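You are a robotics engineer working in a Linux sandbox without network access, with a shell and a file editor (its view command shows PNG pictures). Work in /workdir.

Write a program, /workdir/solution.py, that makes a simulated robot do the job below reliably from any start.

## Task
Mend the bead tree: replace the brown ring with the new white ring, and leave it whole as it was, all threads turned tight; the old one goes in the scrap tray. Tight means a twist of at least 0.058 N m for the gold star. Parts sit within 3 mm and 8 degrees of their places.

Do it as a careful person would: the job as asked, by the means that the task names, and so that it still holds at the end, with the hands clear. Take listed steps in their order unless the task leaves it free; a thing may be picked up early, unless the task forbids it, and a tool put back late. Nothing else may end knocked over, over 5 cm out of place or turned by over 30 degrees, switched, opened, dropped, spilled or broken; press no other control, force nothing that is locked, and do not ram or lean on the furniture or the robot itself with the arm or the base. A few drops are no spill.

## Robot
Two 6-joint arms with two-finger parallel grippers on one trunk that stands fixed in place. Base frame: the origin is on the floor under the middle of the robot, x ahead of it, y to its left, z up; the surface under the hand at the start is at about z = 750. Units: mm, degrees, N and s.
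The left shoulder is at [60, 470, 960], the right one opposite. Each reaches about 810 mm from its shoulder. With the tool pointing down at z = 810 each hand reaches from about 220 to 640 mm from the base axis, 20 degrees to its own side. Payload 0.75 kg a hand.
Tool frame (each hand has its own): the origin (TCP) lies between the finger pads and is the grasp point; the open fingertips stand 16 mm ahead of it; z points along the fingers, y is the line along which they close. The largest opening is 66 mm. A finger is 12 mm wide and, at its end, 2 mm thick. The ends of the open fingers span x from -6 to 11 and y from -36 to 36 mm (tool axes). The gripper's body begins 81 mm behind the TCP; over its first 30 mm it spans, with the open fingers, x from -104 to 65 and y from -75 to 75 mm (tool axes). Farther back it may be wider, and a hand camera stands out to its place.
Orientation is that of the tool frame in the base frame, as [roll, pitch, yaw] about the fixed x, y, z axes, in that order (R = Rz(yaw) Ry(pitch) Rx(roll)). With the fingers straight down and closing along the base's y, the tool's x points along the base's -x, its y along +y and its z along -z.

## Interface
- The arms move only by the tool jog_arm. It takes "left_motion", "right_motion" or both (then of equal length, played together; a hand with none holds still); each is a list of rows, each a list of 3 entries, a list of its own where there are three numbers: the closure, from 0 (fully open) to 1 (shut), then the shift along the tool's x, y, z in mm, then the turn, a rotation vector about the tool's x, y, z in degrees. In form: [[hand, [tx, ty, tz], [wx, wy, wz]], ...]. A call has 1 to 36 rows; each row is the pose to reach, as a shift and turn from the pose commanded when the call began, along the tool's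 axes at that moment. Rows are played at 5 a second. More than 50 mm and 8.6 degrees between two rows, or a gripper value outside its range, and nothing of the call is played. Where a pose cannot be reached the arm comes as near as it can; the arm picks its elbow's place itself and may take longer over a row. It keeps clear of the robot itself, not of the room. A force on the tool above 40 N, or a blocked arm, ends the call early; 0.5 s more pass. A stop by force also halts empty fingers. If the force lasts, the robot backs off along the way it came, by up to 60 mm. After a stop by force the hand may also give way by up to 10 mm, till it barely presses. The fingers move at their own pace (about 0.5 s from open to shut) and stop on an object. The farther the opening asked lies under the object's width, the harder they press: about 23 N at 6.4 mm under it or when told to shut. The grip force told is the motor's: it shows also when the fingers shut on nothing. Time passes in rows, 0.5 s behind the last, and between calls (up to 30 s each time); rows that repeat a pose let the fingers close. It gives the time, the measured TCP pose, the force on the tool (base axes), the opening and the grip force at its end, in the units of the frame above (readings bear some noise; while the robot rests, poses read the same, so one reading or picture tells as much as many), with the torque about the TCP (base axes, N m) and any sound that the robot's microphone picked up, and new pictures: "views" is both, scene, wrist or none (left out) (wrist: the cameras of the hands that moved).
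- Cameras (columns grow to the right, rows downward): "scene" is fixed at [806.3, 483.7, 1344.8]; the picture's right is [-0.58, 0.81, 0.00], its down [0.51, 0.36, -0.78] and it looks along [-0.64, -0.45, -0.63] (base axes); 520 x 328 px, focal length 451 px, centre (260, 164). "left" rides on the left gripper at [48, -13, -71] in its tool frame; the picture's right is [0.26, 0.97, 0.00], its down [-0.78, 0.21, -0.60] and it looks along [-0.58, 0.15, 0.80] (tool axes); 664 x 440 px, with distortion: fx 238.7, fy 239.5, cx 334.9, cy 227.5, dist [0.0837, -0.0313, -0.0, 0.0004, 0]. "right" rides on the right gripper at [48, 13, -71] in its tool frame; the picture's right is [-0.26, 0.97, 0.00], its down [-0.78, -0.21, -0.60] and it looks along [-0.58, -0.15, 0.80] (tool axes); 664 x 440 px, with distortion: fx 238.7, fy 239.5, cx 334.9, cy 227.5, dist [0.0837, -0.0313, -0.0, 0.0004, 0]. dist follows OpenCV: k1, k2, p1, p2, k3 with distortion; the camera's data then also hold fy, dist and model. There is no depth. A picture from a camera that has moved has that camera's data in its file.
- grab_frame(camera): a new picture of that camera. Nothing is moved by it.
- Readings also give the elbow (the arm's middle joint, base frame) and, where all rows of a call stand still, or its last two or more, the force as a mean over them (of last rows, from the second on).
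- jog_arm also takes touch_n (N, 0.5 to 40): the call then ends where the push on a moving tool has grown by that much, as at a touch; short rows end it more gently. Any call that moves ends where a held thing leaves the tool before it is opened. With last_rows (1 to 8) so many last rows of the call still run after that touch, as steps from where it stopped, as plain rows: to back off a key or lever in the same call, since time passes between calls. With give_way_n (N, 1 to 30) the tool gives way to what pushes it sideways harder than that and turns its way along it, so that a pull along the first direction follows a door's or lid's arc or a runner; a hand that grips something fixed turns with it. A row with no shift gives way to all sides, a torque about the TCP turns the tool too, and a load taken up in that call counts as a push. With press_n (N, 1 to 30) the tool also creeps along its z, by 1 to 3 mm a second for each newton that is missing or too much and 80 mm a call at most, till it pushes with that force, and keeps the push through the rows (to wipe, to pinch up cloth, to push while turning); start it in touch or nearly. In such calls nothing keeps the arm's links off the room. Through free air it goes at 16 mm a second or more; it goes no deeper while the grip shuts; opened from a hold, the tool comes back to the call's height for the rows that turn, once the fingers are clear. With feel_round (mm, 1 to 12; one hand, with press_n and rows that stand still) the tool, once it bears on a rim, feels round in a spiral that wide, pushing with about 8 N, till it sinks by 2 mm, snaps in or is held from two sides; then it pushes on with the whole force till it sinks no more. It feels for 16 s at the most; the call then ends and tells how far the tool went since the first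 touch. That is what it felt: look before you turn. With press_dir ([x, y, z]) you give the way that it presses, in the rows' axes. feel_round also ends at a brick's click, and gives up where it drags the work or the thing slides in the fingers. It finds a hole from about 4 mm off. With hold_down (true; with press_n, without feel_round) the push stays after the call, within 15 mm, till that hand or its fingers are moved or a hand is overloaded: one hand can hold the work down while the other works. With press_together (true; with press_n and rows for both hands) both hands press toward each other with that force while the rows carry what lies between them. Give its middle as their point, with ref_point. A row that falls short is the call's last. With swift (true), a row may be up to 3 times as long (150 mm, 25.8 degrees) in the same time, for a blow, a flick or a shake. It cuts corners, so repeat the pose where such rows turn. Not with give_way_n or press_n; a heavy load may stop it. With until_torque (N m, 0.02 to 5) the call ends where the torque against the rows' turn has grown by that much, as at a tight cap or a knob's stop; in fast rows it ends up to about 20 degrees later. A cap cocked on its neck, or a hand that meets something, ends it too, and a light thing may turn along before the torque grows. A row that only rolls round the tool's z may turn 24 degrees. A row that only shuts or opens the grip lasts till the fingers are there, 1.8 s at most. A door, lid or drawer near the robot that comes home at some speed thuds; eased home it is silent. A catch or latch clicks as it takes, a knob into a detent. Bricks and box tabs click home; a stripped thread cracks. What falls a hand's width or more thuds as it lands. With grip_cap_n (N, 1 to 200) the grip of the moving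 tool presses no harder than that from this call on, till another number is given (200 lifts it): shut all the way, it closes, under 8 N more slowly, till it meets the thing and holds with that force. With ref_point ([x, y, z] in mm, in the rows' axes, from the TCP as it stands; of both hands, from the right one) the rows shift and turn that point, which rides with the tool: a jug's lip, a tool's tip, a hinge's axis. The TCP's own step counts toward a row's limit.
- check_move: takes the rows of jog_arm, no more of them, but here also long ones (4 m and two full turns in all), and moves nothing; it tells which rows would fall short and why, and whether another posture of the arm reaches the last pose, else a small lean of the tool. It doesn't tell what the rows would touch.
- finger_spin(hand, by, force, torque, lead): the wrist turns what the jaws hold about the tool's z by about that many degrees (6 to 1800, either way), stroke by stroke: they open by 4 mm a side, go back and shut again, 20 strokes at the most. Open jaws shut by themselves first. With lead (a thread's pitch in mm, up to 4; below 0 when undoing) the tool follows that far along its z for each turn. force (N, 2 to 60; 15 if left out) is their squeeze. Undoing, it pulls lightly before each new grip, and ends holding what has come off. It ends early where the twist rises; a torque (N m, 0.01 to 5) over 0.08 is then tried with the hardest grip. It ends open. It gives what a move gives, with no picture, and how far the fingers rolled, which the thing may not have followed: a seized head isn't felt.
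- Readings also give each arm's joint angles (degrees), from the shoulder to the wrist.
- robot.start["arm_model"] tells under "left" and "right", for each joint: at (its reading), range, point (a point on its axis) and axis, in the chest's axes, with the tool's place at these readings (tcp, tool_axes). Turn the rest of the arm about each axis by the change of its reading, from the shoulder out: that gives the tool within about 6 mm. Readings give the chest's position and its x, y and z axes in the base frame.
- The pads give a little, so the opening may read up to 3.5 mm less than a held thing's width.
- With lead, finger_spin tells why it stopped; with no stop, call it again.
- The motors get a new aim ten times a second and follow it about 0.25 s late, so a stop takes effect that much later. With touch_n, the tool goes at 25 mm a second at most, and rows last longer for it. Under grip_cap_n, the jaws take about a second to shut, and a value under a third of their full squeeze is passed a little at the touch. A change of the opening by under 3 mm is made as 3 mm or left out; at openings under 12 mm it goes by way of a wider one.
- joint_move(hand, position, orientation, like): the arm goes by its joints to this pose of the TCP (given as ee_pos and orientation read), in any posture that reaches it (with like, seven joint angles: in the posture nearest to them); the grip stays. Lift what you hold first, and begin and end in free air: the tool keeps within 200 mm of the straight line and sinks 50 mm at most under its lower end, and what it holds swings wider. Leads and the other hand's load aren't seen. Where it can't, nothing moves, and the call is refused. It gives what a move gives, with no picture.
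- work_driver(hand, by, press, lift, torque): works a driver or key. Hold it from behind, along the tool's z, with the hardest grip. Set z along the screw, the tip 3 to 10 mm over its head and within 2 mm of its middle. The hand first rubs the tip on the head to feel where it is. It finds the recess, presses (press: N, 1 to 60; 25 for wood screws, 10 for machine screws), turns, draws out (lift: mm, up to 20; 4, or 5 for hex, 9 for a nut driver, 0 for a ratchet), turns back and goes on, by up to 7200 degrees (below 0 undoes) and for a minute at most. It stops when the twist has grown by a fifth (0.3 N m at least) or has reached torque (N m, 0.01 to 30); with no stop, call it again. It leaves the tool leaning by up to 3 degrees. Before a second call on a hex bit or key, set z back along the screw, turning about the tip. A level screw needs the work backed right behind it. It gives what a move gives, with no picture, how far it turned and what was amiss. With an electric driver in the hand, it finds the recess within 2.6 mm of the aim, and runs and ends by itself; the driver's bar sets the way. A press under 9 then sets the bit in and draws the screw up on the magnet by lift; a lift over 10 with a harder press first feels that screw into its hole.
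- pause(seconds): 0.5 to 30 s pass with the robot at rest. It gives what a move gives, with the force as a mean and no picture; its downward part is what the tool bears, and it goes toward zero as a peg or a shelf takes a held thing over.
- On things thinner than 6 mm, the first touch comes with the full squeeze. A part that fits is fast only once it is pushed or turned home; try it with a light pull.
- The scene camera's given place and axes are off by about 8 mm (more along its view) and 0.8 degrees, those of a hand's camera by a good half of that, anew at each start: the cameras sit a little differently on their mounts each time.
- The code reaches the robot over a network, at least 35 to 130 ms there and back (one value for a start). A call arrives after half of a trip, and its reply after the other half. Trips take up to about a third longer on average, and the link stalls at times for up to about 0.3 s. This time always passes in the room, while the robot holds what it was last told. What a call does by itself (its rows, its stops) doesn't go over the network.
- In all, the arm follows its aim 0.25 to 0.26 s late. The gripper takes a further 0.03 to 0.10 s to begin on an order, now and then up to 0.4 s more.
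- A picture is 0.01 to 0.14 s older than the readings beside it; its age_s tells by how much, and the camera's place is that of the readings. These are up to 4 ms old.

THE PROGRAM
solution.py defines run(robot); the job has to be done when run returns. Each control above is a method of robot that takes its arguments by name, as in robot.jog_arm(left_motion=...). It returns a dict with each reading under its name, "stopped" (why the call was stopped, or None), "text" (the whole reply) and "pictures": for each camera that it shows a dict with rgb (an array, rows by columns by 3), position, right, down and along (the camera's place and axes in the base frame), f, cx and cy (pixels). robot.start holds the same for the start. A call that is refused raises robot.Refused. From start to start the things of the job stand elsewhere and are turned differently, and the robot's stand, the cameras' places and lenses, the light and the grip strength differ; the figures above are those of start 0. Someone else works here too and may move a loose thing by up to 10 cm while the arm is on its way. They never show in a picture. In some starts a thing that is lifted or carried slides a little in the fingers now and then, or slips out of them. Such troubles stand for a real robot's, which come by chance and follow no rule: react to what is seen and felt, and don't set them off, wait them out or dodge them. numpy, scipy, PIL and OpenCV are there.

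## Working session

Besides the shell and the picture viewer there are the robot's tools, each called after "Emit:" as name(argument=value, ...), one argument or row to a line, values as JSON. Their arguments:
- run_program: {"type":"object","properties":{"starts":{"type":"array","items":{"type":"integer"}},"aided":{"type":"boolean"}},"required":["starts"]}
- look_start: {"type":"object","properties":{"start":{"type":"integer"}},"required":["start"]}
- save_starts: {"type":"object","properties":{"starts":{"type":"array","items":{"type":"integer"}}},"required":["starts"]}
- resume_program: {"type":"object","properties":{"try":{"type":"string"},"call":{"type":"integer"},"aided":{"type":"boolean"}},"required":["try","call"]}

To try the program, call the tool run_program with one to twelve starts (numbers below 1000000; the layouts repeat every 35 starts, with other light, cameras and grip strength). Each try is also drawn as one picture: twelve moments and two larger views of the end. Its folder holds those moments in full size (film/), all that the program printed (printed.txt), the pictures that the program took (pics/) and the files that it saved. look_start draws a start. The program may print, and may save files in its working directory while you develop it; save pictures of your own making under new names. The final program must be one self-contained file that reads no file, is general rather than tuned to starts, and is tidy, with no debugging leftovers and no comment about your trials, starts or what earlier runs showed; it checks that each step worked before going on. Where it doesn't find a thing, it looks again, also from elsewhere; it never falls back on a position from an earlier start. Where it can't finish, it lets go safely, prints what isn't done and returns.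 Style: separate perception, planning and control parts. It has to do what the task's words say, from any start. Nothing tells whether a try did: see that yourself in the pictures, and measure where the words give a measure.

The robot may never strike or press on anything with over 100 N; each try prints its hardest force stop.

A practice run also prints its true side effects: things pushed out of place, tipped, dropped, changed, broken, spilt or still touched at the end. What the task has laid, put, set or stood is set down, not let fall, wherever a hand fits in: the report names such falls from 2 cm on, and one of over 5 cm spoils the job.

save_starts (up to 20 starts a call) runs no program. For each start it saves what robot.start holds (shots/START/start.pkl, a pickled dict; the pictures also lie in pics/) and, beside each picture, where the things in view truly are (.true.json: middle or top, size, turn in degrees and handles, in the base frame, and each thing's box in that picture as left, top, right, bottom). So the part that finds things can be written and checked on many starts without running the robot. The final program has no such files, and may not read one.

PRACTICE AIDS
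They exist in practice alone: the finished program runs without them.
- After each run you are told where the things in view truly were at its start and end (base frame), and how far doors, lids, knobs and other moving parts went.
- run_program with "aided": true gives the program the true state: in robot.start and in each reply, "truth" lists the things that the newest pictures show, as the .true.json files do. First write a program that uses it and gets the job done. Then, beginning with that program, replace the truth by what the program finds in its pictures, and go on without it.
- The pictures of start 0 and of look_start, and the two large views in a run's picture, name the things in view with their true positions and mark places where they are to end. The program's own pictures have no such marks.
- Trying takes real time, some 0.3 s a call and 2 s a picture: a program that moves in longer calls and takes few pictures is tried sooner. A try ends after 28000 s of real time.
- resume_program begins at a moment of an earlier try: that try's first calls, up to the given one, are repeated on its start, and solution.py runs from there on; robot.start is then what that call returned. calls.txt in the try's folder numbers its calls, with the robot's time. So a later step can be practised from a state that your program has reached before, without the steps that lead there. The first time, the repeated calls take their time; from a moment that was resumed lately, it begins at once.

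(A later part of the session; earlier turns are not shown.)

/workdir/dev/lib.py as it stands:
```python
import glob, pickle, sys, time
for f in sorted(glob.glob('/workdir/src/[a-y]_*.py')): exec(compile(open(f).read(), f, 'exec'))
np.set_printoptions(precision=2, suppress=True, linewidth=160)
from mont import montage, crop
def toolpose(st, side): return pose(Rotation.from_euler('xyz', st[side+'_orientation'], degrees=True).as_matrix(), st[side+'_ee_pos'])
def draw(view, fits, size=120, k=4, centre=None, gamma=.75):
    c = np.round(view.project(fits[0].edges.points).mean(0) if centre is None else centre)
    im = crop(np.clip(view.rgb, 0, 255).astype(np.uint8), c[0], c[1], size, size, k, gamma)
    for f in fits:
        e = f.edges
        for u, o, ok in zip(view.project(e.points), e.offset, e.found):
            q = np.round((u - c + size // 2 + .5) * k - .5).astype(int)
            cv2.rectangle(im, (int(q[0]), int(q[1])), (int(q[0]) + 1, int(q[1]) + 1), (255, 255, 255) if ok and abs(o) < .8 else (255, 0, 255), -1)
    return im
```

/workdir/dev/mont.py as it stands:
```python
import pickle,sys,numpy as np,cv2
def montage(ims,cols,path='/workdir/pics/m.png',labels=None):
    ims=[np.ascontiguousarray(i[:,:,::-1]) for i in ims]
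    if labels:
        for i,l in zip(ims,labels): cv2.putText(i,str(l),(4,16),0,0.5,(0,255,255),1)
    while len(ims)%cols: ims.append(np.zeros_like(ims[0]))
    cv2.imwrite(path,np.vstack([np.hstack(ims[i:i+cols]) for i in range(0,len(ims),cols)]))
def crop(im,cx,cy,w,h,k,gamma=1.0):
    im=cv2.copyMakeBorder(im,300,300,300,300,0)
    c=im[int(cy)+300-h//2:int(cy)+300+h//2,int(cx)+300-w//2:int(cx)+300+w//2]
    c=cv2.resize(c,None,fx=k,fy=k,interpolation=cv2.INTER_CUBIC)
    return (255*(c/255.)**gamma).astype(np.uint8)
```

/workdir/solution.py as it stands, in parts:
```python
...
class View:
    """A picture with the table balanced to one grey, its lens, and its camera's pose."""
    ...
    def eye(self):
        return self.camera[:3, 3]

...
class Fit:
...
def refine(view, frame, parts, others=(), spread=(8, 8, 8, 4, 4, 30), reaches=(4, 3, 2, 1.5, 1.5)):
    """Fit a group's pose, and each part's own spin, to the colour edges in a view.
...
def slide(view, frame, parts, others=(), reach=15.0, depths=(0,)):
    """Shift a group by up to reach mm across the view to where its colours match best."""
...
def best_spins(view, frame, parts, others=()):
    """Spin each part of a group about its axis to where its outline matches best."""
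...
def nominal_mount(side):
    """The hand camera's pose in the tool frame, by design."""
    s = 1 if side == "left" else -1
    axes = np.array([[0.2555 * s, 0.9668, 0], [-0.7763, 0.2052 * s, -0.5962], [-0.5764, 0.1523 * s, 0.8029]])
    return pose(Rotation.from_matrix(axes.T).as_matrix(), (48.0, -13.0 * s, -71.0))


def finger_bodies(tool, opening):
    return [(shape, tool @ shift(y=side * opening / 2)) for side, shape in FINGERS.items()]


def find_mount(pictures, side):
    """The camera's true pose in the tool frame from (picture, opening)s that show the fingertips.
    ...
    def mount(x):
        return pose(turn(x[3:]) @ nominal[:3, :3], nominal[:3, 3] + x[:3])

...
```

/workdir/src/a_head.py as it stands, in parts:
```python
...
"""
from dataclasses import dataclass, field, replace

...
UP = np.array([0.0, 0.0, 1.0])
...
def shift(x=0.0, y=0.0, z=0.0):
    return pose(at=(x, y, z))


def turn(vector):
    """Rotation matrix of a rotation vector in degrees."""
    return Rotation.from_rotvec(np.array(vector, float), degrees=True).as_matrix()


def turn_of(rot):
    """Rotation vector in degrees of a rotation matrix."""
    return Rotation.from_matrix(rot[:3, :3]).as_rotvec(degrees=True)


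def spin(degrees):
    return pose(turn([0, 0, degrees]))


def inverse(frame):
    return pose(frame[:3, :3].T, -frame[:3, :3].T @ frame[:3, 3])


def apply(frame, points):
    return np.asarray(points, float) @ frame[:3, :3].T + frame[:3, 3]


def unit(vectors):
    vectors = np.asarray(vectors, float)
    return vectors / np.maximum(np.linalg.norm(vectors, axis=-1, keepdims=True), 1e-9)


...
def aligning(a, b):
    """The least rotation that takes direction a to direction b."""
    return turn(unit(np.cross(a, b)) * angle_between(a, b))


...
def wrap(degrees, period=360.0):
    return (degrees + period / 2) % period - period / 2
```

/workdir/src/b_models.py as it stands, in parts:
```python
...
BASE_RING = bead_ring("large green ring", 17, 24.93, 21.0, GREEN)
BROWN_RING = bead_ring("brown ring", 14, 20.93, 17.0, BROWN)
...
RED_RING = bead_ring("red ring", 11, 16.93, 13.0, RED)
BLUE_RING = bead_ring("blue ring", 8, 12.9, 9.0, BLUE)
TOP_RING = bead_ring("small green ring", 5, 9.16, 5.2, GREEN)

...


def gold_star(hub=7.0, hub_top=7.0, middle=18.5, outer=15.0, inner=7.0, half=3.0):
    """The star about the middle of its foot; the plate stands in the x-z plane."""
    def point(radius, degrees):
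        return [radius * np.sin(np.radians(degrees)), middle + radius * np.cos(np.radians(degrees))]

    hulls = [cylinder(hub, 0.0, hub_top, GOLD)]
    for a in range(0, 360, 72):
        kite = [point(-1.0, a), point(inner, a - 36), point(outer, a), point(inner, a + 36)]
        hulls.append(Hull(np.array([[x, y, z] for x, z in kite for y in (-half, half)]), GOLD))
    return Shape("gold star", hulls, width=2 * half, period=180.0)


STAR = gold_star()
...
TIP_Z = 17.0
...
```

View /workdir/pics/m.png

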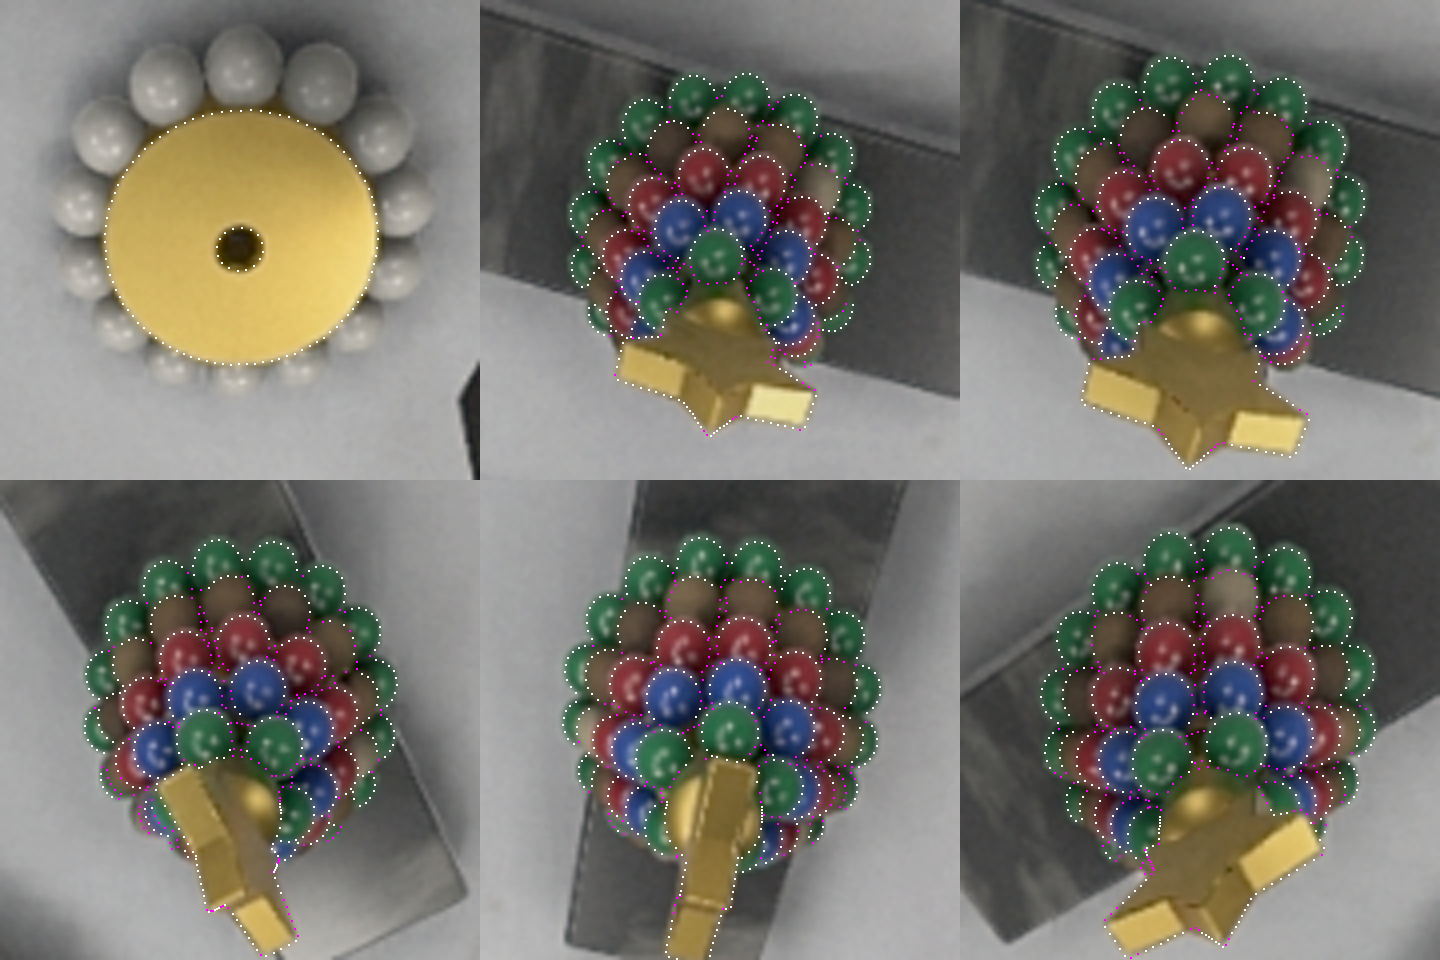

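```bash
cd /workdir; python3 - <<'E'
import re
s=open('src/b_models.py').read()
s=s.replace('''def gold_star(''','''def covered(ring):
    """A ring as it looks under another part, with its disc in the dark."""
    return replace(ring, hulls=ring.hulls[1:2])


def gold_star(''')
open('src/b_models.py','w').write(s)
s=open('src/a_head.py').read()
s=s.replace("import dataclass, field","import dataclass, field, replace")
open('src/a_head.py','w').write(s)
E
cat > src/d_control.py <<'E'
# ---------------------------------------------------------------------------
# Control
# ---------------------------------------------------------------------------

DOWN = np.diag([-1.0, 1.0, -1.0])
FULL_OPENING = 66.0
JOINTS = [0, 1, 3, 4, 5, 6]


class Arm:
    """Kinematics of one arm, from the model that the robot gives."""

    def __init__(self, start, side):
        model, chest = start["arm_model"][side], np.array(start["chest position"], float)
        self.home = np.array(model["at"], float)[JOINTS]
        self.limits = np.array(model["range"], float)[JOINTS]
        self.axes = unit(np.array(model["axis"])[JOINTS])
        self.points = np.array(model["point"])[JOINTS] + chest
        self.tool = pose(Rotation.from_matrix(np.array(model["tool_axes"]).T).as_matrix(),
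                         np.array(model["tcp"]) + chest)
        self.shoulder, elbow, wrist = self.points[1], self.points[2], self.points[4]
        self.span = np.linalg.norm(elbow - self.shoulder) + np.linalg.norm(wrist - elbow)
        self.wrist_in_tool = apply(inverse(self.tool), wrist)

    def forward(self, angles):
        """Tool pose and its change (mm, degrees) for each degree of each joint."""
        frame, axes, points = np.eye(4), [], []
        rotations = turn(self.axes * (angles - self.home)[:, None])
        for axis, point, rot in zip(self.axes, self.points, rotations):
            axes.append(frame[:3, :3] @ axis)
            points.append(apply(frame, point))
            frame = frame @ pose(rot, point - rot @ point)
        tool = frame @ self.tool
        levers = np.radians(np.cross(axes, tool[:3, 3] - np.array(points)))
        return tool, np.vstack([levers.T, np.array(axes).T])

    def solve(self, target, angles):
        angles = np.array(angles, float)
        for _ in range(40):
            tool, jacobian = self.forward(angles)
            error = pose_error(tool, target)
            if abs(error).max() < 0.005:
                break
            step = np.linalg.solve(jacobian.T @ jacobian + 1e-3 * np.eye(6), jacobian.T @ error)
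            angles += step * min(1.0, 15 / abs(step).max())
            angles[2] = max(angles[2], 13.0)
        return angles

    def spare_reach(self, target):
        """How much farther (mm) the arm could stretch at this tool pose."""
        return self.span - np.linalg.norm(apply(target, self.wrist_in_tool) - self.shoulder)


def pose_error(now, target):
    return np.r_[target[:3, 3] - now[:3, 3], turn_of(target[:3, :3] @ now[:3, :3].T)]


class Hand:
    """One arm with its gripper and camera.

    Poses are the tool's as read, turned by the lean that the camera has shown it to have.
    Friction holds each joint until its command leads by DEAD_BAND; moves allow for that.
    """

    DEAD_BAND = np.array([0.33, 0.72, 0.42, 0.16, 0.2, 0.3])

    def __init__(self, robot, side):
        self.robot, self.side = robot, side
        self.arm = Arm(robot.start, side)
        self.mount = nominal_mount(side)
        self.lean = np.eye(3)
        self.closure = 0.0
        self.lead = np.zeros(6)
        self.take_in(robot.start)

    def take_in(self, reply):
        """Keep a reply's readings; the joint angles are sharpened by the finer pose reading."""
        self.reply = reply
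        self.reading = pose(Rotation.from_euler("xyz", reply[f"{self.side}_orientation"],
                                                degrees=True).as_matrix(), reply[f"{self.side}_ee_pos"])
        self.opening = float(reply[f"{self.side}_width"])
        self.squeeze = float(reply[f"{self.side}_grip_force"])
        self.force = np.array(reply[f"{self.side}_ft_force"], float)
        self.torque = np.array(reply[f"{self.side}_wrist_torque"], float)
        angles = np.array(reply[f"{self.side}_joint angles"], float)[JOINTS]
        tool, jacobian = self.arm.forward(angles)
        weight = np.array([1, 1, 1, 3, 3, 3.0])
        jacobian = jacobian * weight[:, None]
        self.angles = angles + np.linalg.solve(jacobian.T @ jacobian + 9 * np.eye(6),
                                               jacobian.T @ (pose_error(tool, self.reading) * weight))

    @property
    def pose(self):
        return pose(self.lean @ self.reading[:3, :3], self.reading[:3, 3])

    def as_read(self, target):
        return pose(self.lean.T @ target[:3, :3], target[:3, 3])

    def look(self):
        picture = self.robot.grab_frame(camera=self.side)["pictures"][self.side]
        return View(picture, self.pose @ self.mount, finger_bodies(self.pose, self.opening))

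    def command(self, aims, **options):
        """Play rows that take the joint commands through these aims."""
        before, start = self.angles, self.angles + self.lead
        origin = inverse(self.arm.forward(start)[0])
        steps = [origin @ self.arm.forward(aim)[0] for aim in aims]
        rows = [[self.closure, step[:3, 3].tolist(), turn_of(step).tolist()] for step in steps]
        self.take_in(self.robot.jog_arm(**{f"{self.side}_motion": rows}, **options))
        moved = self.angles - before
        trust = np.clip((abs(moved) - 0.15) / 4, 0, 0.7) + 0.15 * (abs(moved) > 0.15)
        lead = np.clip(aims[-1] - self.angles, -self.DEAD_BAND - 2, self.DEAD_BAND + 2)
        self.lead = lead + trust * (np.sign(moved) * self.DEAD_BAND - lead)

    def line(self, target, pace):
        """Joint angles along the straight way to a pose, pace mm apart at most."""
        start = self.arm.forward(self.angles)[0]
        error = pose_error(self.reading, self.as_read(target))
        count = int(np.ceil(max(np.linalg.norm(error[:3]) / pace, np.linalg.norm(error[3:]) / 6.5, 1)))
        path = [self.angles]
        for share in np.arange(1, count + 1) / count:
            path.append(self.arm.solve(pose(turn(share * error[3:]) @ start[:3, :3],
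                                            start[:3, 3] + share * error[:3]), path[-1]))
        return np.array(path)

    def move(self, target, pace=25.0, **options):
        """Go straight to a pose, pace mm a row."""
        path = self.line(target, pace)
        while len(path) > 35:
            self.follow(path[:31], **options)
            path = self.line(target, pace)
        self.follow(path, **options)

    def follow(self, path, **options):
        lead, leads = np.zeros(6), []
        for step in np.diff(path, axis=0):
            going = (abs(step) > 1e-3) & (abs(path - path[0]).max(axis=0) > 0.025)
            lead = np.where(going, np.sign(step) * self.DEAD_BAND, lead)
            leads.append(lead)
        aims = list(path[1:] + leads)
        if len(aims) > 1:
            aims.insert(0, path[0] + leads[0])
        self.command(aims, **options)

    def rest(self, rows=1, **options):
        """Bring the commands back to where the joints are, so that nothing creeps or pushes."""
        self.command([self.angles] * rows, **options)

    def settle(self, target, point=(0, 0, TIP_Z), across=0.4, along=0.6, tilt=0.8, tries=10):
        """Nudge a point of the tool to within these mm, and its axes to within tilt, of a pose."""
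        for _ in range(tries):
            error = np.r_[apply(target, point) - apply(self.pose, point), pose_error(self.pose, target)[3:]]
            if np.linalg.norm(error[:2]) < across and abs(error[2]) < along and abs(error[3:]).max() < tilt:
                return True
            self.follow(np.array([self.angles, self.angles + self.nudge(error, point)]))
        return False

    def nudge(self, error, point):
        """The joint steps that best undo an error with few joints moving."""
        jacobian = self.arm.forward(self.angles)[1]
        jacobian[:3] += np.radians(np.cross(jacobian[3:].T, self.reading[:3, :3] @ point)).T
        weight = np.array([1, 1, 0.7, 0.6, 0.6, 0.3])
        jacobian, error = jacobian * weight[:, None], error * weight
        unsteady = 0.07 ** 2 * (jacobian ** 2).sum(axis=0)
        best = (error @ error, np.zeros(6))
        for choice in range(1, 64):
            used = np.flatnonzero([choice >> k & 1 for k in range(6)])
            part = jacobian[:, used]
            step = np.zeros(6)
            step[used] = np.linalg.solve(part.T @ part + 0.05 * np.eye(len(used)), part.T @ error)
            cost = ((jacobian @ step - error) ** 2).sum() + 0.5 * unsteady[used].sum()
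            best = min(best, (cost, step), key=lambda option: option[0])
        return best[1]

    def jaws(self, opening, rows=2, **options):
        self.closure = float(np.clip(1 - opening / FULL_OPENING, 0, 1))
        self.rest(rows, **options)

    def roll(self, degrees, pace=22.0, **options):
        """Turn the last joint alone; positive is clockwise seen from the wrist."""
        count = int(np.ceil(abs(degrees) / pace))
        rows = [[self.closure, [0, 0, 0], [0, 0, degrees * (k + 1) / count]] for k in range(count)]
        self.take_in(self.robot.jog_arm(**{f"{self.side}_motion": rows}, **options))


E
cat > dev/dbg.py <<'E'
import pickle
np.set_printoptions(precision=2, suppress=True, linewidth=200)
LOG = []
def truth(rep, name):
    for t in rep.get('truth') or []:
        if t['name'] == name and 'centre' in t: return t
def snap(h, tag):
    rep = h.robot.grab_frame(camera=h.side); p = rep['pictures'][h.side]
    LOG.append(dict(tag=tag, pic=p, pose=h.pose, mount=h.mount, opening=h.opening, truth=rep.get('truth'), reading=h.reading, angles=h.angles))
    v = View(p, h.pose @ h.mount, finger_bodies(h.pose, h.opening)); v.truth = rep; v.pic = p
    return v
def show(h, tag=''):
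    r = h.reply
    print(tag, 't%.0f' % r['time_s'], h.pose[:3, 3], 'ax', np.degrees(h.pose[:2, 2]), 'F', h.force, 'T', h.torque, 'w', h.opening, 'g', h.squeeze, 'q6 %.0f' % h.angles[5], r['stopped'] or '',
          {k: v for k, v in r.items() if not k.startswith(('left_', 'right_', 'chest', 'left joints', 'right joints')) and k not in ('text', 'pictures', 'truth', 'stopped', 'time_s', 'arm_model')} or '')
def save(): pickle.dump(LOG, open('log.pkl', 'wb'))
def down(at, yaw=0.0): return pose(turn([0, 0, yaw]) @ DOWN, at)
def stack(rings, star=None):
    parts = [(covered(s) if (i < len(rings) - 1 or star is not None) else s, shift(z=9 * i)) for i, s in enumerate(rings)]
    if star is not None: parts.append((STAR, shift(z=40.5) @ spin(star)))
    return parts
ALL = [BASE_RING, BROWN_RING, RED_RING, BLUE_RING, TOP_RING]
E
cat > dev/e4.py <<'E'
def run(robot):
    try: go(robot)
    finally: save()
def go(robot):
    h = Hand(robot, 'left')
    T = np.array(truth(robot.start, 'large green bead ring')['centre'])
    h.move(down(T + [-10, 130, 110])); h.rest()
    v = snap(h, 'cal0'); pics = [(v.pic, h.opening)]; h.jaws(33); v = snap(h, 'cal1'); pics.append((v.pic, h.opening))
    h.mount, q = find_mount(pics, 'left'); print('mount', h.mount[:3, 3], q); h.jaws(45)
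    h.move(down(T + [0, 0, 105], -90)); h.rest()
    v = snap(h, 'tree'); parts = stack(ALL, 0)
    f = slide(v, shift(*T) @ spin(-90), parts, depths=(-8, 0, 8), reach=25); r = refine(v, f, best_spins(v, f, parts))
    print(r.at, np.degrees(r.axis[:2]), r.match)
    rel = inverse(h.pose) @ r.frame; h.lean = aligning(r.axis, UP) @ h.lean; tree = h.pose @ rel
    goal = down(tree[:3, 3] + [0, 0, 40.5 + 11 + TIP_Z], -90)
    h.move(shift(z=25) @ goal); show(h); h.move(goal, 6); show(h); print(h.settle(goal), goal[:3, 3]); show(h); h.rest()
    v = snap(h, 'at star'); r = refine(v, tree, r.parts); print(r.at, tree[:3, 3], np.degrees(r.axis[:2]), r.match)
    h.jaws(0, 4); show(h, 'shut'); v = snap(h, 'shut'); r = refine(v, r.frame, r.parts); print(r.at, np.degrees(r.axis[:2]), r.match)
    for i in range(6):
        h.roll(-5); show(h, 'roll')
    v = snap(h, 'turned30'); print(truth(v.truth, 'gold star'), truth(v.truth, 'black marble plinth'))
    h.roll(-150); show(h, 'roll')
    v = snap(h, 'turned180'); print(truth(v.truth, 'gold star'), truth(v.truth, 'black marble plinth'))
    for k in range(5):
        h.jaws(45); h.roll(180); h.jaws(0, 4); show(h, 'shut'); h.roll(-180); show(h, 'rolled')
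        v = snap(h, 'stroke%d' % k); print(truth(v.truth, 'gold star'), truth(v.truth, 'black marble plinth'))
    h.jaws(45)
E
cat > dev/mk.sh <<'E'
#!/bin/sh
cd /workdir; cat src/[a-y]_*.py dev/dbg.py dev/$1 > solution.py; python3 -m py_compile solution.py
E
chmod +x dev/mk.sh; dev/mk.sh e4.py
```

```text
(no output)
```

Emit:
run_program(
  starts=[1],
  aided=true,
)

```text
start 1: the program ran to its end; ended at 60 s after 53 calls; force stops 0; side effects: none; picture: runs/007_start1/film.png
truly, at the start (base frame, mm): large green bead ring middle [390.0, 70.0, 788.0], turned -90.0 degrees; white ring middle [250.0, 236.0, 754.0], turned 118.0 degrees; red bead ring middle [390.0, 70.0, 806.0], turned -90.0 degrees; blue bead ring middle [390.0, 70.0, 815.0], turned -90.0 degrees; small green bead ring middle [390.0, 70.0, 824.0], turned -90.0 degrees; gold star middle [390.0, 70.0, 845.0], turned -90.0 degrees; brown ring middle [390.0, 70.0, 797.0], turned -90.0 degrees; scrap tray top [310.0, -80.0, 754.0], turned -90.0 degrees; tare key middle [494.0, 309.0, 768.0], slid to -0.0 (shut 0.0, open 2.0); scrap tray middle [310.0, -80.0, 760.0], turned -90.0 degrees; black marble plinth middle [390.0, 70.0, 793.0], turned -90.0 degrees; steel weighing cup middle [560.0, 225.0, 770.0], turned -90.0 degrees; bead sorting dish middle [520.0, 120.0, 763.0], turned -90.0 degrees; gram scale middle [548.0, 350.0, 761.0], turned -90.0 degrees; bead spoon middle [485.0, -20.0, 757.0], turned -85.0 degrees; big-eye needle middle [634.0, -67.0, 860.0], turned -120.0 degrees
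truly, at the end (base frame, mm): large green bead ring middle [392.0, 70.0, 788.0], turned -90.0 degrees; white ring middle [250.0, 236.0, 754.0], turned 118.0 degrees; red bead ring middle [392.0, 70.0, 806.0], turned -90.0 degrees; blue bead ring middle [392.0, 70.0, 815.0], turned -90.0 degrees; small green bead ring middle [392.0, 70.0, 824.0], turned -90.0 degrees; gold star middle [392.0, 70.0, 847.0], turned -91.0 degrees; brown ring middle [392.0, 70.0, 797.0], turned -90.0 degrees; scrap tray top [310.0, -80.0, 754.0], turned -90.0 degrees; black marble plinth middle [392.0, 70.0, 793.0], turned -90.0 degrees; bead sorting dish middle [520.0, 120.0, 763.0], turned -90.0 degrees; bead spoon middle [485.0, -20.0, 757.0], turned -85.0 degrees; scrap tray middle [310.0, -80.0, 760.0], turned -90.0 degrees; steel weighing cup middle [560.0, 225.0, 770.0], turned -90.0 degrees; tare key middle [494.0, 309.0, 768.0], slid to -0.0 (shut 0.0, open 2.0); big-eye needle middle [634.0, -67.0, 860.0], turned -120.0 degrees; pearl stringing needle middle [642.0, -61.0, 831.0], turned -120.0 degrees
truly, parts that move: tare key slides from 0 (shut) to 2 (open) mm: -0 at the start, -0 to -0 on the way, -0 at the end
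ut t28 [392.9  76.2 854.9] ax [0.   0.65] F [-1.5  0.9  1.3] T [0.21 0.16 0.1 ] w 5.5 g 33.1 q6 -40  
rolled t31 [392.7  75.7 855.2] ax [-0.05  0.77] F [-1.5 -0.1  1. ] T [ 0.18  0.18 -0.11] w 5.5 g 33.1 q6 139  
{'name': 'gold star', 'centre': [390.0, 70.0, 846.0], 'size': [29.0, 14.0, 33.0], 'yaw': -92.0, 'tilt': 0, 'foot_top_z': [830.0, 863.0]} {'name': 'black marble plinth', 'centre': [390.0, 70.0, 793.0], 'size': [130.0, 46.0, 86.0], 'yaw': -90.0, 'tilt': 0, 'foot_top_z': [750.0, 836.0]}
shut t36 [393.1  76.1 854.5] ax [-0.    0.74] F [-0.7 -0.6  0.2] T [ 0.07 -0.08  0.07] w 5.5 g 33.2 q6 -40  
rolled t38 [393.1  76.  854.8] ax [0.04 0.66] F [-0.8  1.6  1.9] T [-0.01 -0.09 -0.15] w 5.5 g 32.7 q6 140  
{'name': 'gold star', 'centre': [391.0, 70.0, 846.0], 'size': [29.0, 14.0, 33.0], 'yaw': 88.0, 'tilt': 0, 'foot_top_z': [830.0, 863.0]} {'name': 'black marble plinth', 'centre': [391.0, 70.0, 793.0], 'size': [130.0, 46.0, 86.0], 'yaw': -90.0, 'tilt': 0, 'foot_top_z': [750.0, 836.0]}
shut t42 [393.2  75.4 854.9] ax [0.1  0.44] F [-0.6 -0.6  1.6] T [0.17 0.01 0.08] w 5.5 g 33.0 q6 -40  
rolled t45 [393.4  76.2 855.4] ax [-0.18  0.55] F [0.1 0.7 4.2] T [-0.14  0.1  -0.12] w 5.5 g 32.8 q6 140  
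{'name': 'gold star', 'centre': [391.0, 70.0, 847.0], 'size': [29.0, 14.0, 33.0], 'yaw': -91.0, 'tilt': 0, 'foot_top_z': [830.0, 863.0]} {'name': 'black marble plinth', 'centre': [391.0, 70.0, 793.0], 'size': [130.0, 46.0, 86.0], 'yaw': -90.0, 'tilt': 0, 'foot_top_z': [750.0, 836.0]}
shut t50 [394.   75.7 855.2] ax [-0.1   0.34] F [ 2.6 -4.1  2.6] T [0.25 0.05 0.01] w 5.5 g 32.7 q6 -40  
rolled t52 [393.8  75.8 855.4] ax [-0.17  0.36] F [0.1 0.2 2.8] T [-0.21 -0.07 -0.15] w 5.5 g 32.8 q6 139  
{'name': 'gold star', 'centre': [391.0, 70.0, 847.0], 'size': [29.0, 14.0, 33.0], 'yaw': 89.0, 'tilt': 0, 'foot_top_z': [831.0, 864.0]} {'name': 'black marble plinth', 'centre': [391.0, 70.0, 793.0], 'size': [130.0, 46.0, 86.0], 'yaw': -90.0, 'tilt': 0, 'foot_top_z': [750.0, 836.0]}
shut t57 [394.4  75.8 855.5] ax [-0.01  0.34] F [-8.3  9.1 -0.4] T [-0.22 -0.17 -0.01] w 5.5 g 32.9 q6 -40  
rolled t59 [394.7  76.3 855.8] ax [-0.08  0.36] F [-1.2 -0.6  4.2] T [-0.15 -0.05 -0.15] w 5.5 g 32.8 q6 139  
{'name': 'gold star', 'centre': [392.0, 70.0, 847.0], 'size': [29.0, 14.0, 33.0], 'yaw': -91.0, 'tilt': 0, 'foot_top_z': [831.0, 864.0]} {'name': 'black marble plinth', 'centre': [392.0, 70.0, 793.0], 'size': [130.0, 46.0, 86.0], 'yaw': -90.0, 'tilt': 0, 'foot_top_z': [750.0, 836.0]}
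```

```bash
cd /workdir; head -24 runs/007_start1/printed.txt | cut -c1-200 | sed "s/'size': [^]]*\], //g"; cd dev; python3 -c "
from lib import *
L=pickle.load(open('/workdir/runs/007_start1/log.pkl','rb'))
print([l['tag'] for l in L])
montage([crop(L[i]['pic']['rgb'],335,175,170,170,3,.6) for i in (3,4,6,10)],4)
"
```

```text
mount [ 47.91 -11.05 -70.31] 0.9571428571428572
[389.99  79.26 783.13] [ 1.3  -2.05] 0.7598566308243727
 t11 [392.6  75.1 876.8] ax [0.01 0.05] F [-7.9  8.3  0.7] T [0.18 0.05 0.14] w 45.1 g 0.0 q6 -40  
 t13 [393.5  75.5 850.8] ax [ 0.2  -0.05] F [ 1.4 -1.1  3.4] T [ 0.04  0.15 -0.13] w 45.1 g 0.0 q6 -40  
True [392.49  75.33 851.43]
 t15 [392.6  75.5 851.4] ax [-0.2   0.15] F [-5.1  4.9  2.6] T [-0.08 -0.09  0.11] w 45.1 g 0.0 q6 -40  
[392.6   75.23 784.14] [392.49  75.33 782.93] [-0.01 -0.2 ] 0.7142857142857143
shut t17 [393.2  76.3 854.6] ax [-0.09  0.55] F [-3.6  3.8  2.2] T [-0.08  0.16 -0.06] w 5.5 g 33.3 q6 -40  
[393.35  75.33 784.16] [ 0.02 -0.13] 0.7347826086956522
roll t18 [393.3  76.3 854.5] ax [-0.    0.55] F [ 4.4 -5.6  5.9] T [ 0.23  0.26 -0.16] w 5.5 g 33.1 q6 -35  
roll t19 [393.2  76.3 854.5] ax [0.06 0.58] F [ 4.2 -4.9  5.8] T [ 0.18  0.24 -0.14] w 5.5 g 33.0 q6 -30  
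roll t19 [393.1  76.2 854.5] ax [0.03 0.51] F [ 4.6 -6.7  4.5] T [ 0.19  0.3  -0.15] w 5.5 g 33.1 q6 -26  
roll t20 [393.   76.2 854.5] ax [-0.04  0.55] F [ 4.4 -4.9  5.5] T [ 0.14  0.24 -0.11] w 5.5 g 32.7 q6 -20  
roll t21 [392.9  76.1 854.5] ax [0.01 0.55] F [ 4.4 -5.6  5.7] T [ 0.21  0.28 -0.14] w 5.5 g 32.4 q6 -15  
roll t22 [392.9  76.1 854.5] ax [0.01 0.43] F [ 5.3 -4.8  5.3] T [ 0.22  0.31 -0.15] w 5.5 g 32.5 q6 -10  
{'name': 'gold star', 'centre': [391.0, 70.0, 845.0], 'yaw': -61.0, 'tilt': 0, 'foot_top_z': [829.0, 862.0]} {'name': 'black marble plinth', 'centre': [391.0, 70.0, 793.0],
roll t24 [392.6  74.9 854.8] ax [0.15 0.47] F [-4.9  5.9  0. ] T [-0.07  0.03 -0.15] w 5.5 g 33.2 q6 139  
{'name': 'gold star', 'centre': [390.0, 70.0, 846.0], 'yaw': 88.0, 'tilt': 0, 'foot_top_z': [829.0, 862.0]} {'name': 'black marble plinth', 'centre': [391.0, 70.0, 793.0], 
shut t28 [392.9  76.2 854.9] ax [0.   0.65] F [-1.5  0.9  1.3] T [0.21 0.16 0.1 ] w 5.5 g 33.1 q6 -40  
rolled t31 [392.7  75.7 855.2] ax [-0.05  0.77] F [-1.5 -0.1  1. ] T [ 0.18  0.18 -0.11] w 5.5 g 33.1 q6 139  
{'name': 'gold star', 'centre': [390.0, 70.0, 846.0], 'yaw': -92.0, 'tilt': 0, 'foot_top_z': [830.0, 863.0]} {'name': 'black marble plinth', 'centre': [390.0, 70.0, 793.0],
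shut t36 [393.1  76.1 854.5] ax [-0.    0.74] F [-0.7 -0.6  0.2] T [ 0.07 -0.08  0.07] w 5.5 g 33.2 q6 -40  
rolled t38 [393.1  76.  854.8] ax [0.04 0.66] F [-0.8  1.6  1.9] T [-0.01 -0.09 -0.15] w 5.5 g 32.7 q6 140  
{'name': 'gold star', 'centre': [391.0, 70.0, 846.0], 'yaw': 88.0, 'tilt': 0, 'foot_top_z': [830.0, 863.0]} {'name': 'black marble plinth', 'centre': [391.0, 70.0, 793.0], 
['cal0', 'cal1', 'tree', 'at star', 'shut', 'turned30', 'turned180', 'stroke0', 'stroke1', 'stroke2', 'stroke3', 'stroke4']
```

View /workdir/pics/m.png

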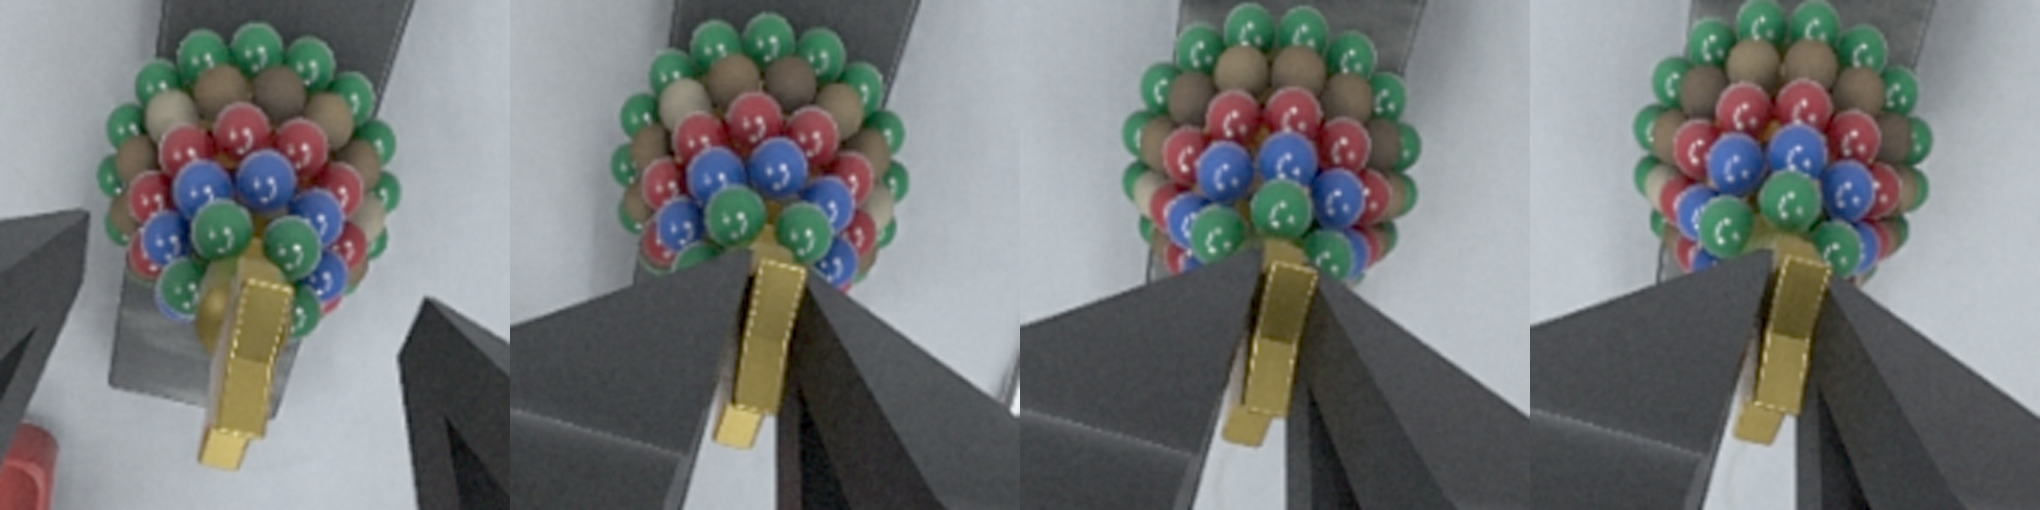

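```bash
cd /workdir; cat >> dev/dbg.py <<'E'
def tr(rep, *names):
    out = []
    for n in names:
        t = truth(rep, n); out.append('%s %s y%s t%s' % (n[:9], t['centre'], t['yaw'], t['tilt']) if t else n[:9] + ' -')
    return ' | '.join(out)
def begin(robot, yaw=-90):
    h = Hand(robot, 'left')
    T = np.array(truth(robot.start, 'large green bead ring')['centre'])
    h.move(down(T + [-10, 130, 110])); h.rest()
    v = snap(h, 'cal0'); pics = [(v.pic, h.opening)]; h.jaws(33); v = snap(h, 'cal1'); pics.append((v.pic, h.opening))
    h.mount, q = find_mount(pics, 'left'); print('mount', h.mount[:3, 3], q); h.jaws(45)
    h.move(down(T + [0, 0, 105], yaw)); h.rest()
    v = snap(h, 'tree'); parts = stack(ALL, 0)
    f = slide(v, shift(*T) @ spin(-90), parts, depths=(-8, 0, 8), reach=25); r = refine(v, f, best_spins(v, f, parts))
    rel = inverse(h.pose) @ r.frame; h.lean = aligning(r.axis, UP) @ h.lean; r.frame = h.pose @ rel
    return h, r
E
cat > dev/e5.py <<'E'
def run(robot):
    try: go(robot)
    finally: save()
def go(robot):
    h, r = begin(robot, 90); tree = r.frame
    goal = down(tree[:3, 3] + [0, 0, 40.5 + 16 + TIP_Z], 90)
    h.move(shift(z=25) @ goal); h.move(goal, 6); print(h.settle(goal), goal[:3, 3]); h.rest(); show(h)
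    h.jaws(0, 4); show(h, 'shut'); snap(h, 'shut')
    h.roll(-20); tot = -20
    for i in range(40):
        h.take_in(robot.jog_arm(left_motion=[[1., [0, 0, 0], [0, 0, 2.]]] * 5)); tot += 2
        print(tot, 'q6 %.1f' % h.angles[5], h.torque[2], h.opening, tr(h.reply, 'gold star', 'black marble plinth')[-75:], h.reply.get('sound', ''))
        if 'crack' in h.reply['text']: print(h.reply['text'])
    print(h.reply['text'][-500:])
    h.jaws(45); show(h); print(tr(h.reply, 'gold star', 'black marble plinth')); snap(h, 'after')
E
dev/mk.sh e5.py
```

```text
(no output)
```

Emit:
run_program(
  starts=[1],
  aided=true,
)

```text
start 1: the program ran to its end; ended at 82 s after 63 calls; force stops 0; side effects: none; picture: runs/008_start1/film.png
truly, at the start (base frame, mm): large green bead ring middle [390.0, 70.0, 788.0], turned -90.0 degrees; white ring middle [250.0, 236.0, 754.0], turned 118.0 degrees; red bead ring middle [390.0, 70.0, 806.0], turned -90.0 degrees; blue bead ring middle [390.0, 70.0, 815.0], turned -90.0 degrees; small green bead ring middle [390.0, 70.0, 824.0], turned -90.0 degrees; gold star middle [390.0, 70.0, 845.0], turned -90.0 degrees; brown ring middle [390.0, 70.0, 797.0], turned -90.0 degrees; scrap tray top [310.0, -80.0, 754.0], turned -90.0 degrees; tare key middle [494.0, 309.0, 768.0], slid to -0.0 (shut 0.0, open 2.0); scrap tray middle [310.0, -80.0, 760.0], turned -90.0 degrees; black marble plinth middle [390.0, 70.0, 793.0], turned -90.0 degrees; steel weighing cup middle [560.0, 225.0, 770.0], turned -90.0 degrees; bead sorting dish middle [520.0, 120.0, 763.0], turned -90.0 degrees; gram scale middle [548.0, 350.0, 761.0], turned -90.0 degrees; bead spoon middle [485.0, -20.0, 757.0], turned -85.0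 degrees; big-eye needle middle [634.0, -67.0, 860.0], turned -120.0 degrees
truly, at the end (base frame, mm): large green bead ring middle [391.0, 71.0, 788.0], turned -119.0 degrees; white ring middle [250.0, 236.0, 754.0], turned 118.0 degrees; red bead ring middle [391.0, 71.0, 806.0], turned -119.0 degrees; blue bead ring middle [391.0, 71.0, 815.0], turned -119.0 degrees; small green bead ring middle [391.0, 71.0, 824.0], turned -119.0 degrees; gold star middle [391.0, 71.0, 845.0], turned -150.0 degrees; brown ring middle [391.0, 71.0, 797.0], turned -119.0 degrees; scrap tray top [310.0, -80.0, 754.0], turned -90.0 degrees; black marble plinth middle [391.0, 71.0, 793.0], turned -118.0 degrees; bead sorting dish middle [520.0, 120.0, 763.0], turned -90.0 degrees; bead spoon middle [485.0, -20.0, 757.0], turned -85.0 degrees; scrap tray middle [310.0, -80.0, 760.0], turned -90.0 degrees; steel weighing cup middle [560.0, 225.0, 770.0], turned -90.0 degrees; tare key middle [494.0, 309.0, 768.0], slid to -0.0 (shut 0.0, open 2.0); big-eye needle middle [634.0, -67.0, 860.0], turned -120.0 degrees; pearl stringing needle middle [642.0, -61.0, 831.0], turned -120.0 degrees
truly, parts that move: tare key slides from 0 (shut) to 2 (open) mm: -0 at the start, -0 to -0 on the way, -0 at the end
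5.0] y-114.0 t0 | black mar [391.0, 70.0, 793.0] y-95.0 t0 
26 q6 114.7 0.13 5.5  [391.0, 71.0, 845.0] y-115.0 t0 | black mar [391.0, 71.0, 793.0] y-96.0 t0 
28 q6 112.7 0.16 5.5  [391.0, 70.0, 845.0] y-117.0 t0 | black mar [391.0, 70.0, 793.0] y-97.0 t0 
30 q6 111.0 0.2 5.5  [391.0, 71.0, 845.0] y-119.0 t0 | black mar [391.0, 71.0, 793.0] y-98.0 t0 
32 q6 108.9 0.18 5.5  [391.0, 70.0, 845.0] y-121.0 t0 | black mar [391.0, 70.0, 793.0] y-99.0 t0 
34 q6 106.9 0.19 5.5  [391.0, 71.0, 845.0] y-123.0 t0 | black mar [391.0, 71.0, 793.0] y-99.0 t0 
36 q6 104.9 0.2 5.5 [390.0, 71.0, 845.0] y-125.0 t0 | black mar [390.0, 71.0, 793.0] y-101.0 t0 
38 q6 103.0 0.23 5.5 [391.0, 70.0, 845.0] y-127.0 t0 | black mar [391.0, 70.0, 793.0] y-103.0 t0 
40 q6 100.9 0.19 5.5 [391.0, 71.0, 845.0] y-129.0 t0 | black mar [391.0, 71.0, 793.0] y-104.0 t0 
42 q6 98.8 0.19 5.5 [391.0, 71.0, 845.0] y-131.0 t0 | black mar [391.0, 71.0, 793.0] y-106.0 t0 
44 q6 96.6 0.18 5.5 [391.0, 71.0, 845.0] y-133.0 t0 | black mar [391.0, 71.0, 793.0] y-107.0 t0 
46 q6 95.0 0.19 5.5 [391.0, 71.0, 845.0] y-135.0 t0 | black mar [391.0, 71.0, 793.0] y-108.0 t0 
48 q6 92.8 0.21 5.5 [391.0, 71.0, 845.0] y-137.0 t0 | black mar [391.0, 71.0, 793.0] y-109.0 t0 
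50 q6 90.7 0.19 5.5 [391.0, 71.0, 845.0] y-139.0 t0 | black mar [391.0, 71.0, 793.0] y-110.0 t0 
52 q6 88.6 0.16 5.5 [391.0, 71.0, 845.0] y-141.0 t0 | black mar [391.0, 71.0, 793.0] y-111.0 t0 
54 q6 86.9 0.22 5.5 [391.0, 71.0, 845.0] y-143.0 t0 | black mar [391.0, 71.0, 793.0] y-112.0 t0 
56 q6 84.9 0.21 5.5 [391.0, 71.0, 845.0] y-145.0 t0 | black mar [391.0, 71.0, 793.0] y-114.0 t0 
58 q6 82.9 0.21 5.5 [391.0, 71.0, 845.0] y-147.0 t0 | black mar [391.0, 71.0, 793.0] y-116.0 t0 
60 q6 80.6 0.1 5.5 [391.0, 71.0, 845.0] y-150.0 t0 | black mar [391.0, 71.0, 793.0] y-118.0 t0 
8.0, 1152.0]
right_ee_pos: [280.5, -67.3, 1087.8]
right_orientation: [-178.9, -0.8, -179.8]
right_ft_force: [-0.2, 0.0, 0.4]
right_mean force: [0.17, 0.01, 0.1]
right_wrist_torque: [-0.04, 0.03, 0.02]
right_width: 65.9
right_grip_force: 0.0
right_joint angles: [61.2, 23.4, 0.0, 52.0, 0.2, 106.0, 61.0]
right_elbow: [144.0, -318.2, 1211.8]
left joints allow a turn about the tool's z of: [250.0, -90.0]
chest position: [0.0, 0.1, 959.9]
chest axes: [[1.0, 0.0, 0.0], [0.0, 1.0, 0.0], [0.0, 0.0, 1.0]]
 t82 [393.9  77.9 856.2] ax [0.14 0.43] F [-5.3  4.5 -1. ] T [-0.02 -0.16  0.11] w 44.4 g 0.0 q6 81  
gold star [391.0, 71.0, 845.0] y-150.0 t0 | black mar [391.0, 71.0, 793.0] y-118.0 t0
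```

```bash
cd /workdir; head -28 $(ls -d runs/*/ | tail -1)printed.txt | cut -c1-150
```

```text
mount [ 47.9  -11.   -70.32] 0.95
True [391.99  75.85 856.32]
 t17 [392.8  76.8 856. ] ax [0.27 0.09] F [-2.1  2.5 -0.9] T [-0.01  0.08 -0.03] w 45.1 g 0.0 q6 140  
shut t19 [392.6  76.8 856.1] ax [0.27 0.19] F [-4.7  6.7  0.4] T [-0.13 -0.17 -0.11] w 5.5 g 33.3 q6 140  
-18 q6 159.0 0.14 5.5 r [391.0, 70.0, 845.0] y-72.0 t0 | black mar [391.0, 70.0, 793.0] y-86.0 t0 
-16 q6 156.7 0.13 5.5 r [391.0, 70.0, 845.0] y-74.0 t0 | black mar [391.0, 70.0, 793.0] y-86.0 t0 
-14 q6 154.7 0.12 5.5 r [391.0, 70.0, 845.0] y-76.0 t0 | black mar [391.0, 70.0, 793.0] y-86.0 t0 
-12 q6 153.0 0.1 5.5 r [391.0, 70.0, 845.0] y-78.0 t0 | black mar [391.0, 70.0, 793.0] y-86.0 t0 
-10 q6 150.5 0.14 5.5 r [391.0, 70.0, 845.0] y-80.0 t0 | black mar [391.0, 70.0, 793.0] y-86.0 t0 
-8 q6 148.7 0.14 5.5 r [391.0, 70.0, 845.0] y-82.0 t0 | black mar [391.0, 70.0, 793.0] y-86.0 t0 
-6 q6 146.8 0.16 5.5 r [391.0, 70.0, 845.0] y-84.0 t0 | black mar [391.0, 70.0, 793.0] y-86.0 t0 
-4 q6 145.0 0.12 5.5 r [391.0, 70.0, 845.0] y-85.0 t0 | black mar [391.0, 70.0, 793.0] y-86.0 t0 
-2 q6 142.9 0.14 5.5 r [391.0, 71.0, 845.0] y-88.0 t0 | black mar [391.0, 71.0, 793.0] y-87.0 t0 
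0 q6 140.6 0.13 5.5 r [391.0, 70.0, 845.0] y-90.0 t0 | black mar [391.0, 70.0, 793.0] y-87.0 t0 
2 q6 138.9 0.14 5.5 r [391.0, 71.0, 845.0] y-91.0 t0 | black mar [391.0, 71.0, 793.0] y-87.0 t0 
4 q6 136.6 0.08 5.5 r [391.0, 70.0, 845.0] y-94.0 t0 | black mar [391.0, 70.0, 793.0] y-89.0 t0 
6 q6 134.9 0.14 5.5 r [391.0, 70.0, 845.0] y-95.0 t0 | black mar [391.0, 70.0, 793.0] y-89.0 t0 
8 q6 132.7 0.15 5.5 r [391.0, 71.0, 845.0] y-98.0 t0 | black mar [391.0, 71.0, 793.0] y-91.0 t0 
10 q6 130.7 0.11 5.5  [391.0, 71.0, 845.0] y-100.0 t0 | black mar [391.0, 71.0, 793.0] y-91.0 t0 
12 q6 128.7 0.1 5.5  [390.0, 71.0, 845.0] y-102.0 t0 | black mar [390.0, 71.0, 793.0] y-91.0 t0 
14 q6 126.6 0.15 5.5  [391.0, 70.0, 845.0] y-104.0 t0 | black mar [391.0, 70.0, 793.0] y-93.0 t0 
16 q6 125.0 0.16 5.5  [391.0, 70.0, 845.0] y-105.0 t0 | black mar [391.0, 70.0, 793.0] y-93.0 t0 
18 q6 122.7 0.2 5.5  [391.0, 70.0, 845.0] y-107.0 t0 | black mar [391.0, 70.0, 793.0] y-93.0 t0 
20 q6 120.5 0.18 5.5  [391.0, 70.0, 845.0] y-110.0 t0 | black mar [391.0, 70.0, 793.0] y-94.0 t0 
22 q6 118.8 0.19 5.5  [391.0, 70.0, 845.0] y-111.0 t0 | black mar [391.0, 70.0, 793.0] y-94.0 t0 
24 q6 116.6 0.19 5.5  [391.0, 70.0, 845.0] y-114.0 t0 | black mar [391.0, 70.0, 793.0] y-95.0 t0 
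26 q6 114.7 0.13 5.5  [391.0, 71.0, 845.0] y-115.0 t0 | black mar [391.0, 71.0, 793.0] y-96.0 t0 
28 q6 112.7 0.16 5.5  [391.0, 70.0, 845.0] y-117.0 t0 | black mar [391.0, 70.0, 793.0] y-97.0 t0 
```

```bash
cd /workdir; cat > dev/e6.py <<'E'
def run(robot):
    try: go(robot)
    finally: save()
def go(robot):
    h, r = begin(robot, 90); tree = r.frame
    goal = down(tree[:3, 3] + [0, 0, 40.5 + 15 + TIP_Z], 90)
    h.move(shift(z=25) @ goal); h.move(goal, 6); print(h.settle(goal), goal[:3, 3]); h.rest(); show(h)
    h.jaws(0, 4); show(h, 'shut')
    def st(tag):
        a, b = truth(h.reply, 'gold star'), truth(h.reply, 'black marble plinth')
        show(h, tag); print('      rel', wrap(a['yaw'] - b['yaw']), 'plinth', b['centre'], b['yaw'], b['tilt'])
    h.take_in(robot.jog_arm(left_motion=[[1., [0, 0, 0], [0, 0, 0]]] * 10, press_n=10, hold_down=True)); st('press')
    h.roll(-25, 3, press_n=10, hold_down=True); st('undo')
    for tq in (.02, .04, .06, .08, .11, .15, .2, .3):
        h.roll(100, 3, press_n=10, hold_down=True, until_torque=tq); st('tq %.2f' % tq)
        h.roll(-30, 3, press_n=10, hold_down=True); st('   back')
    h.jaws(45); st('open'); snap(h, 'after')
E
dev/mk.sh e6.py
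```

```text
(no output)
```

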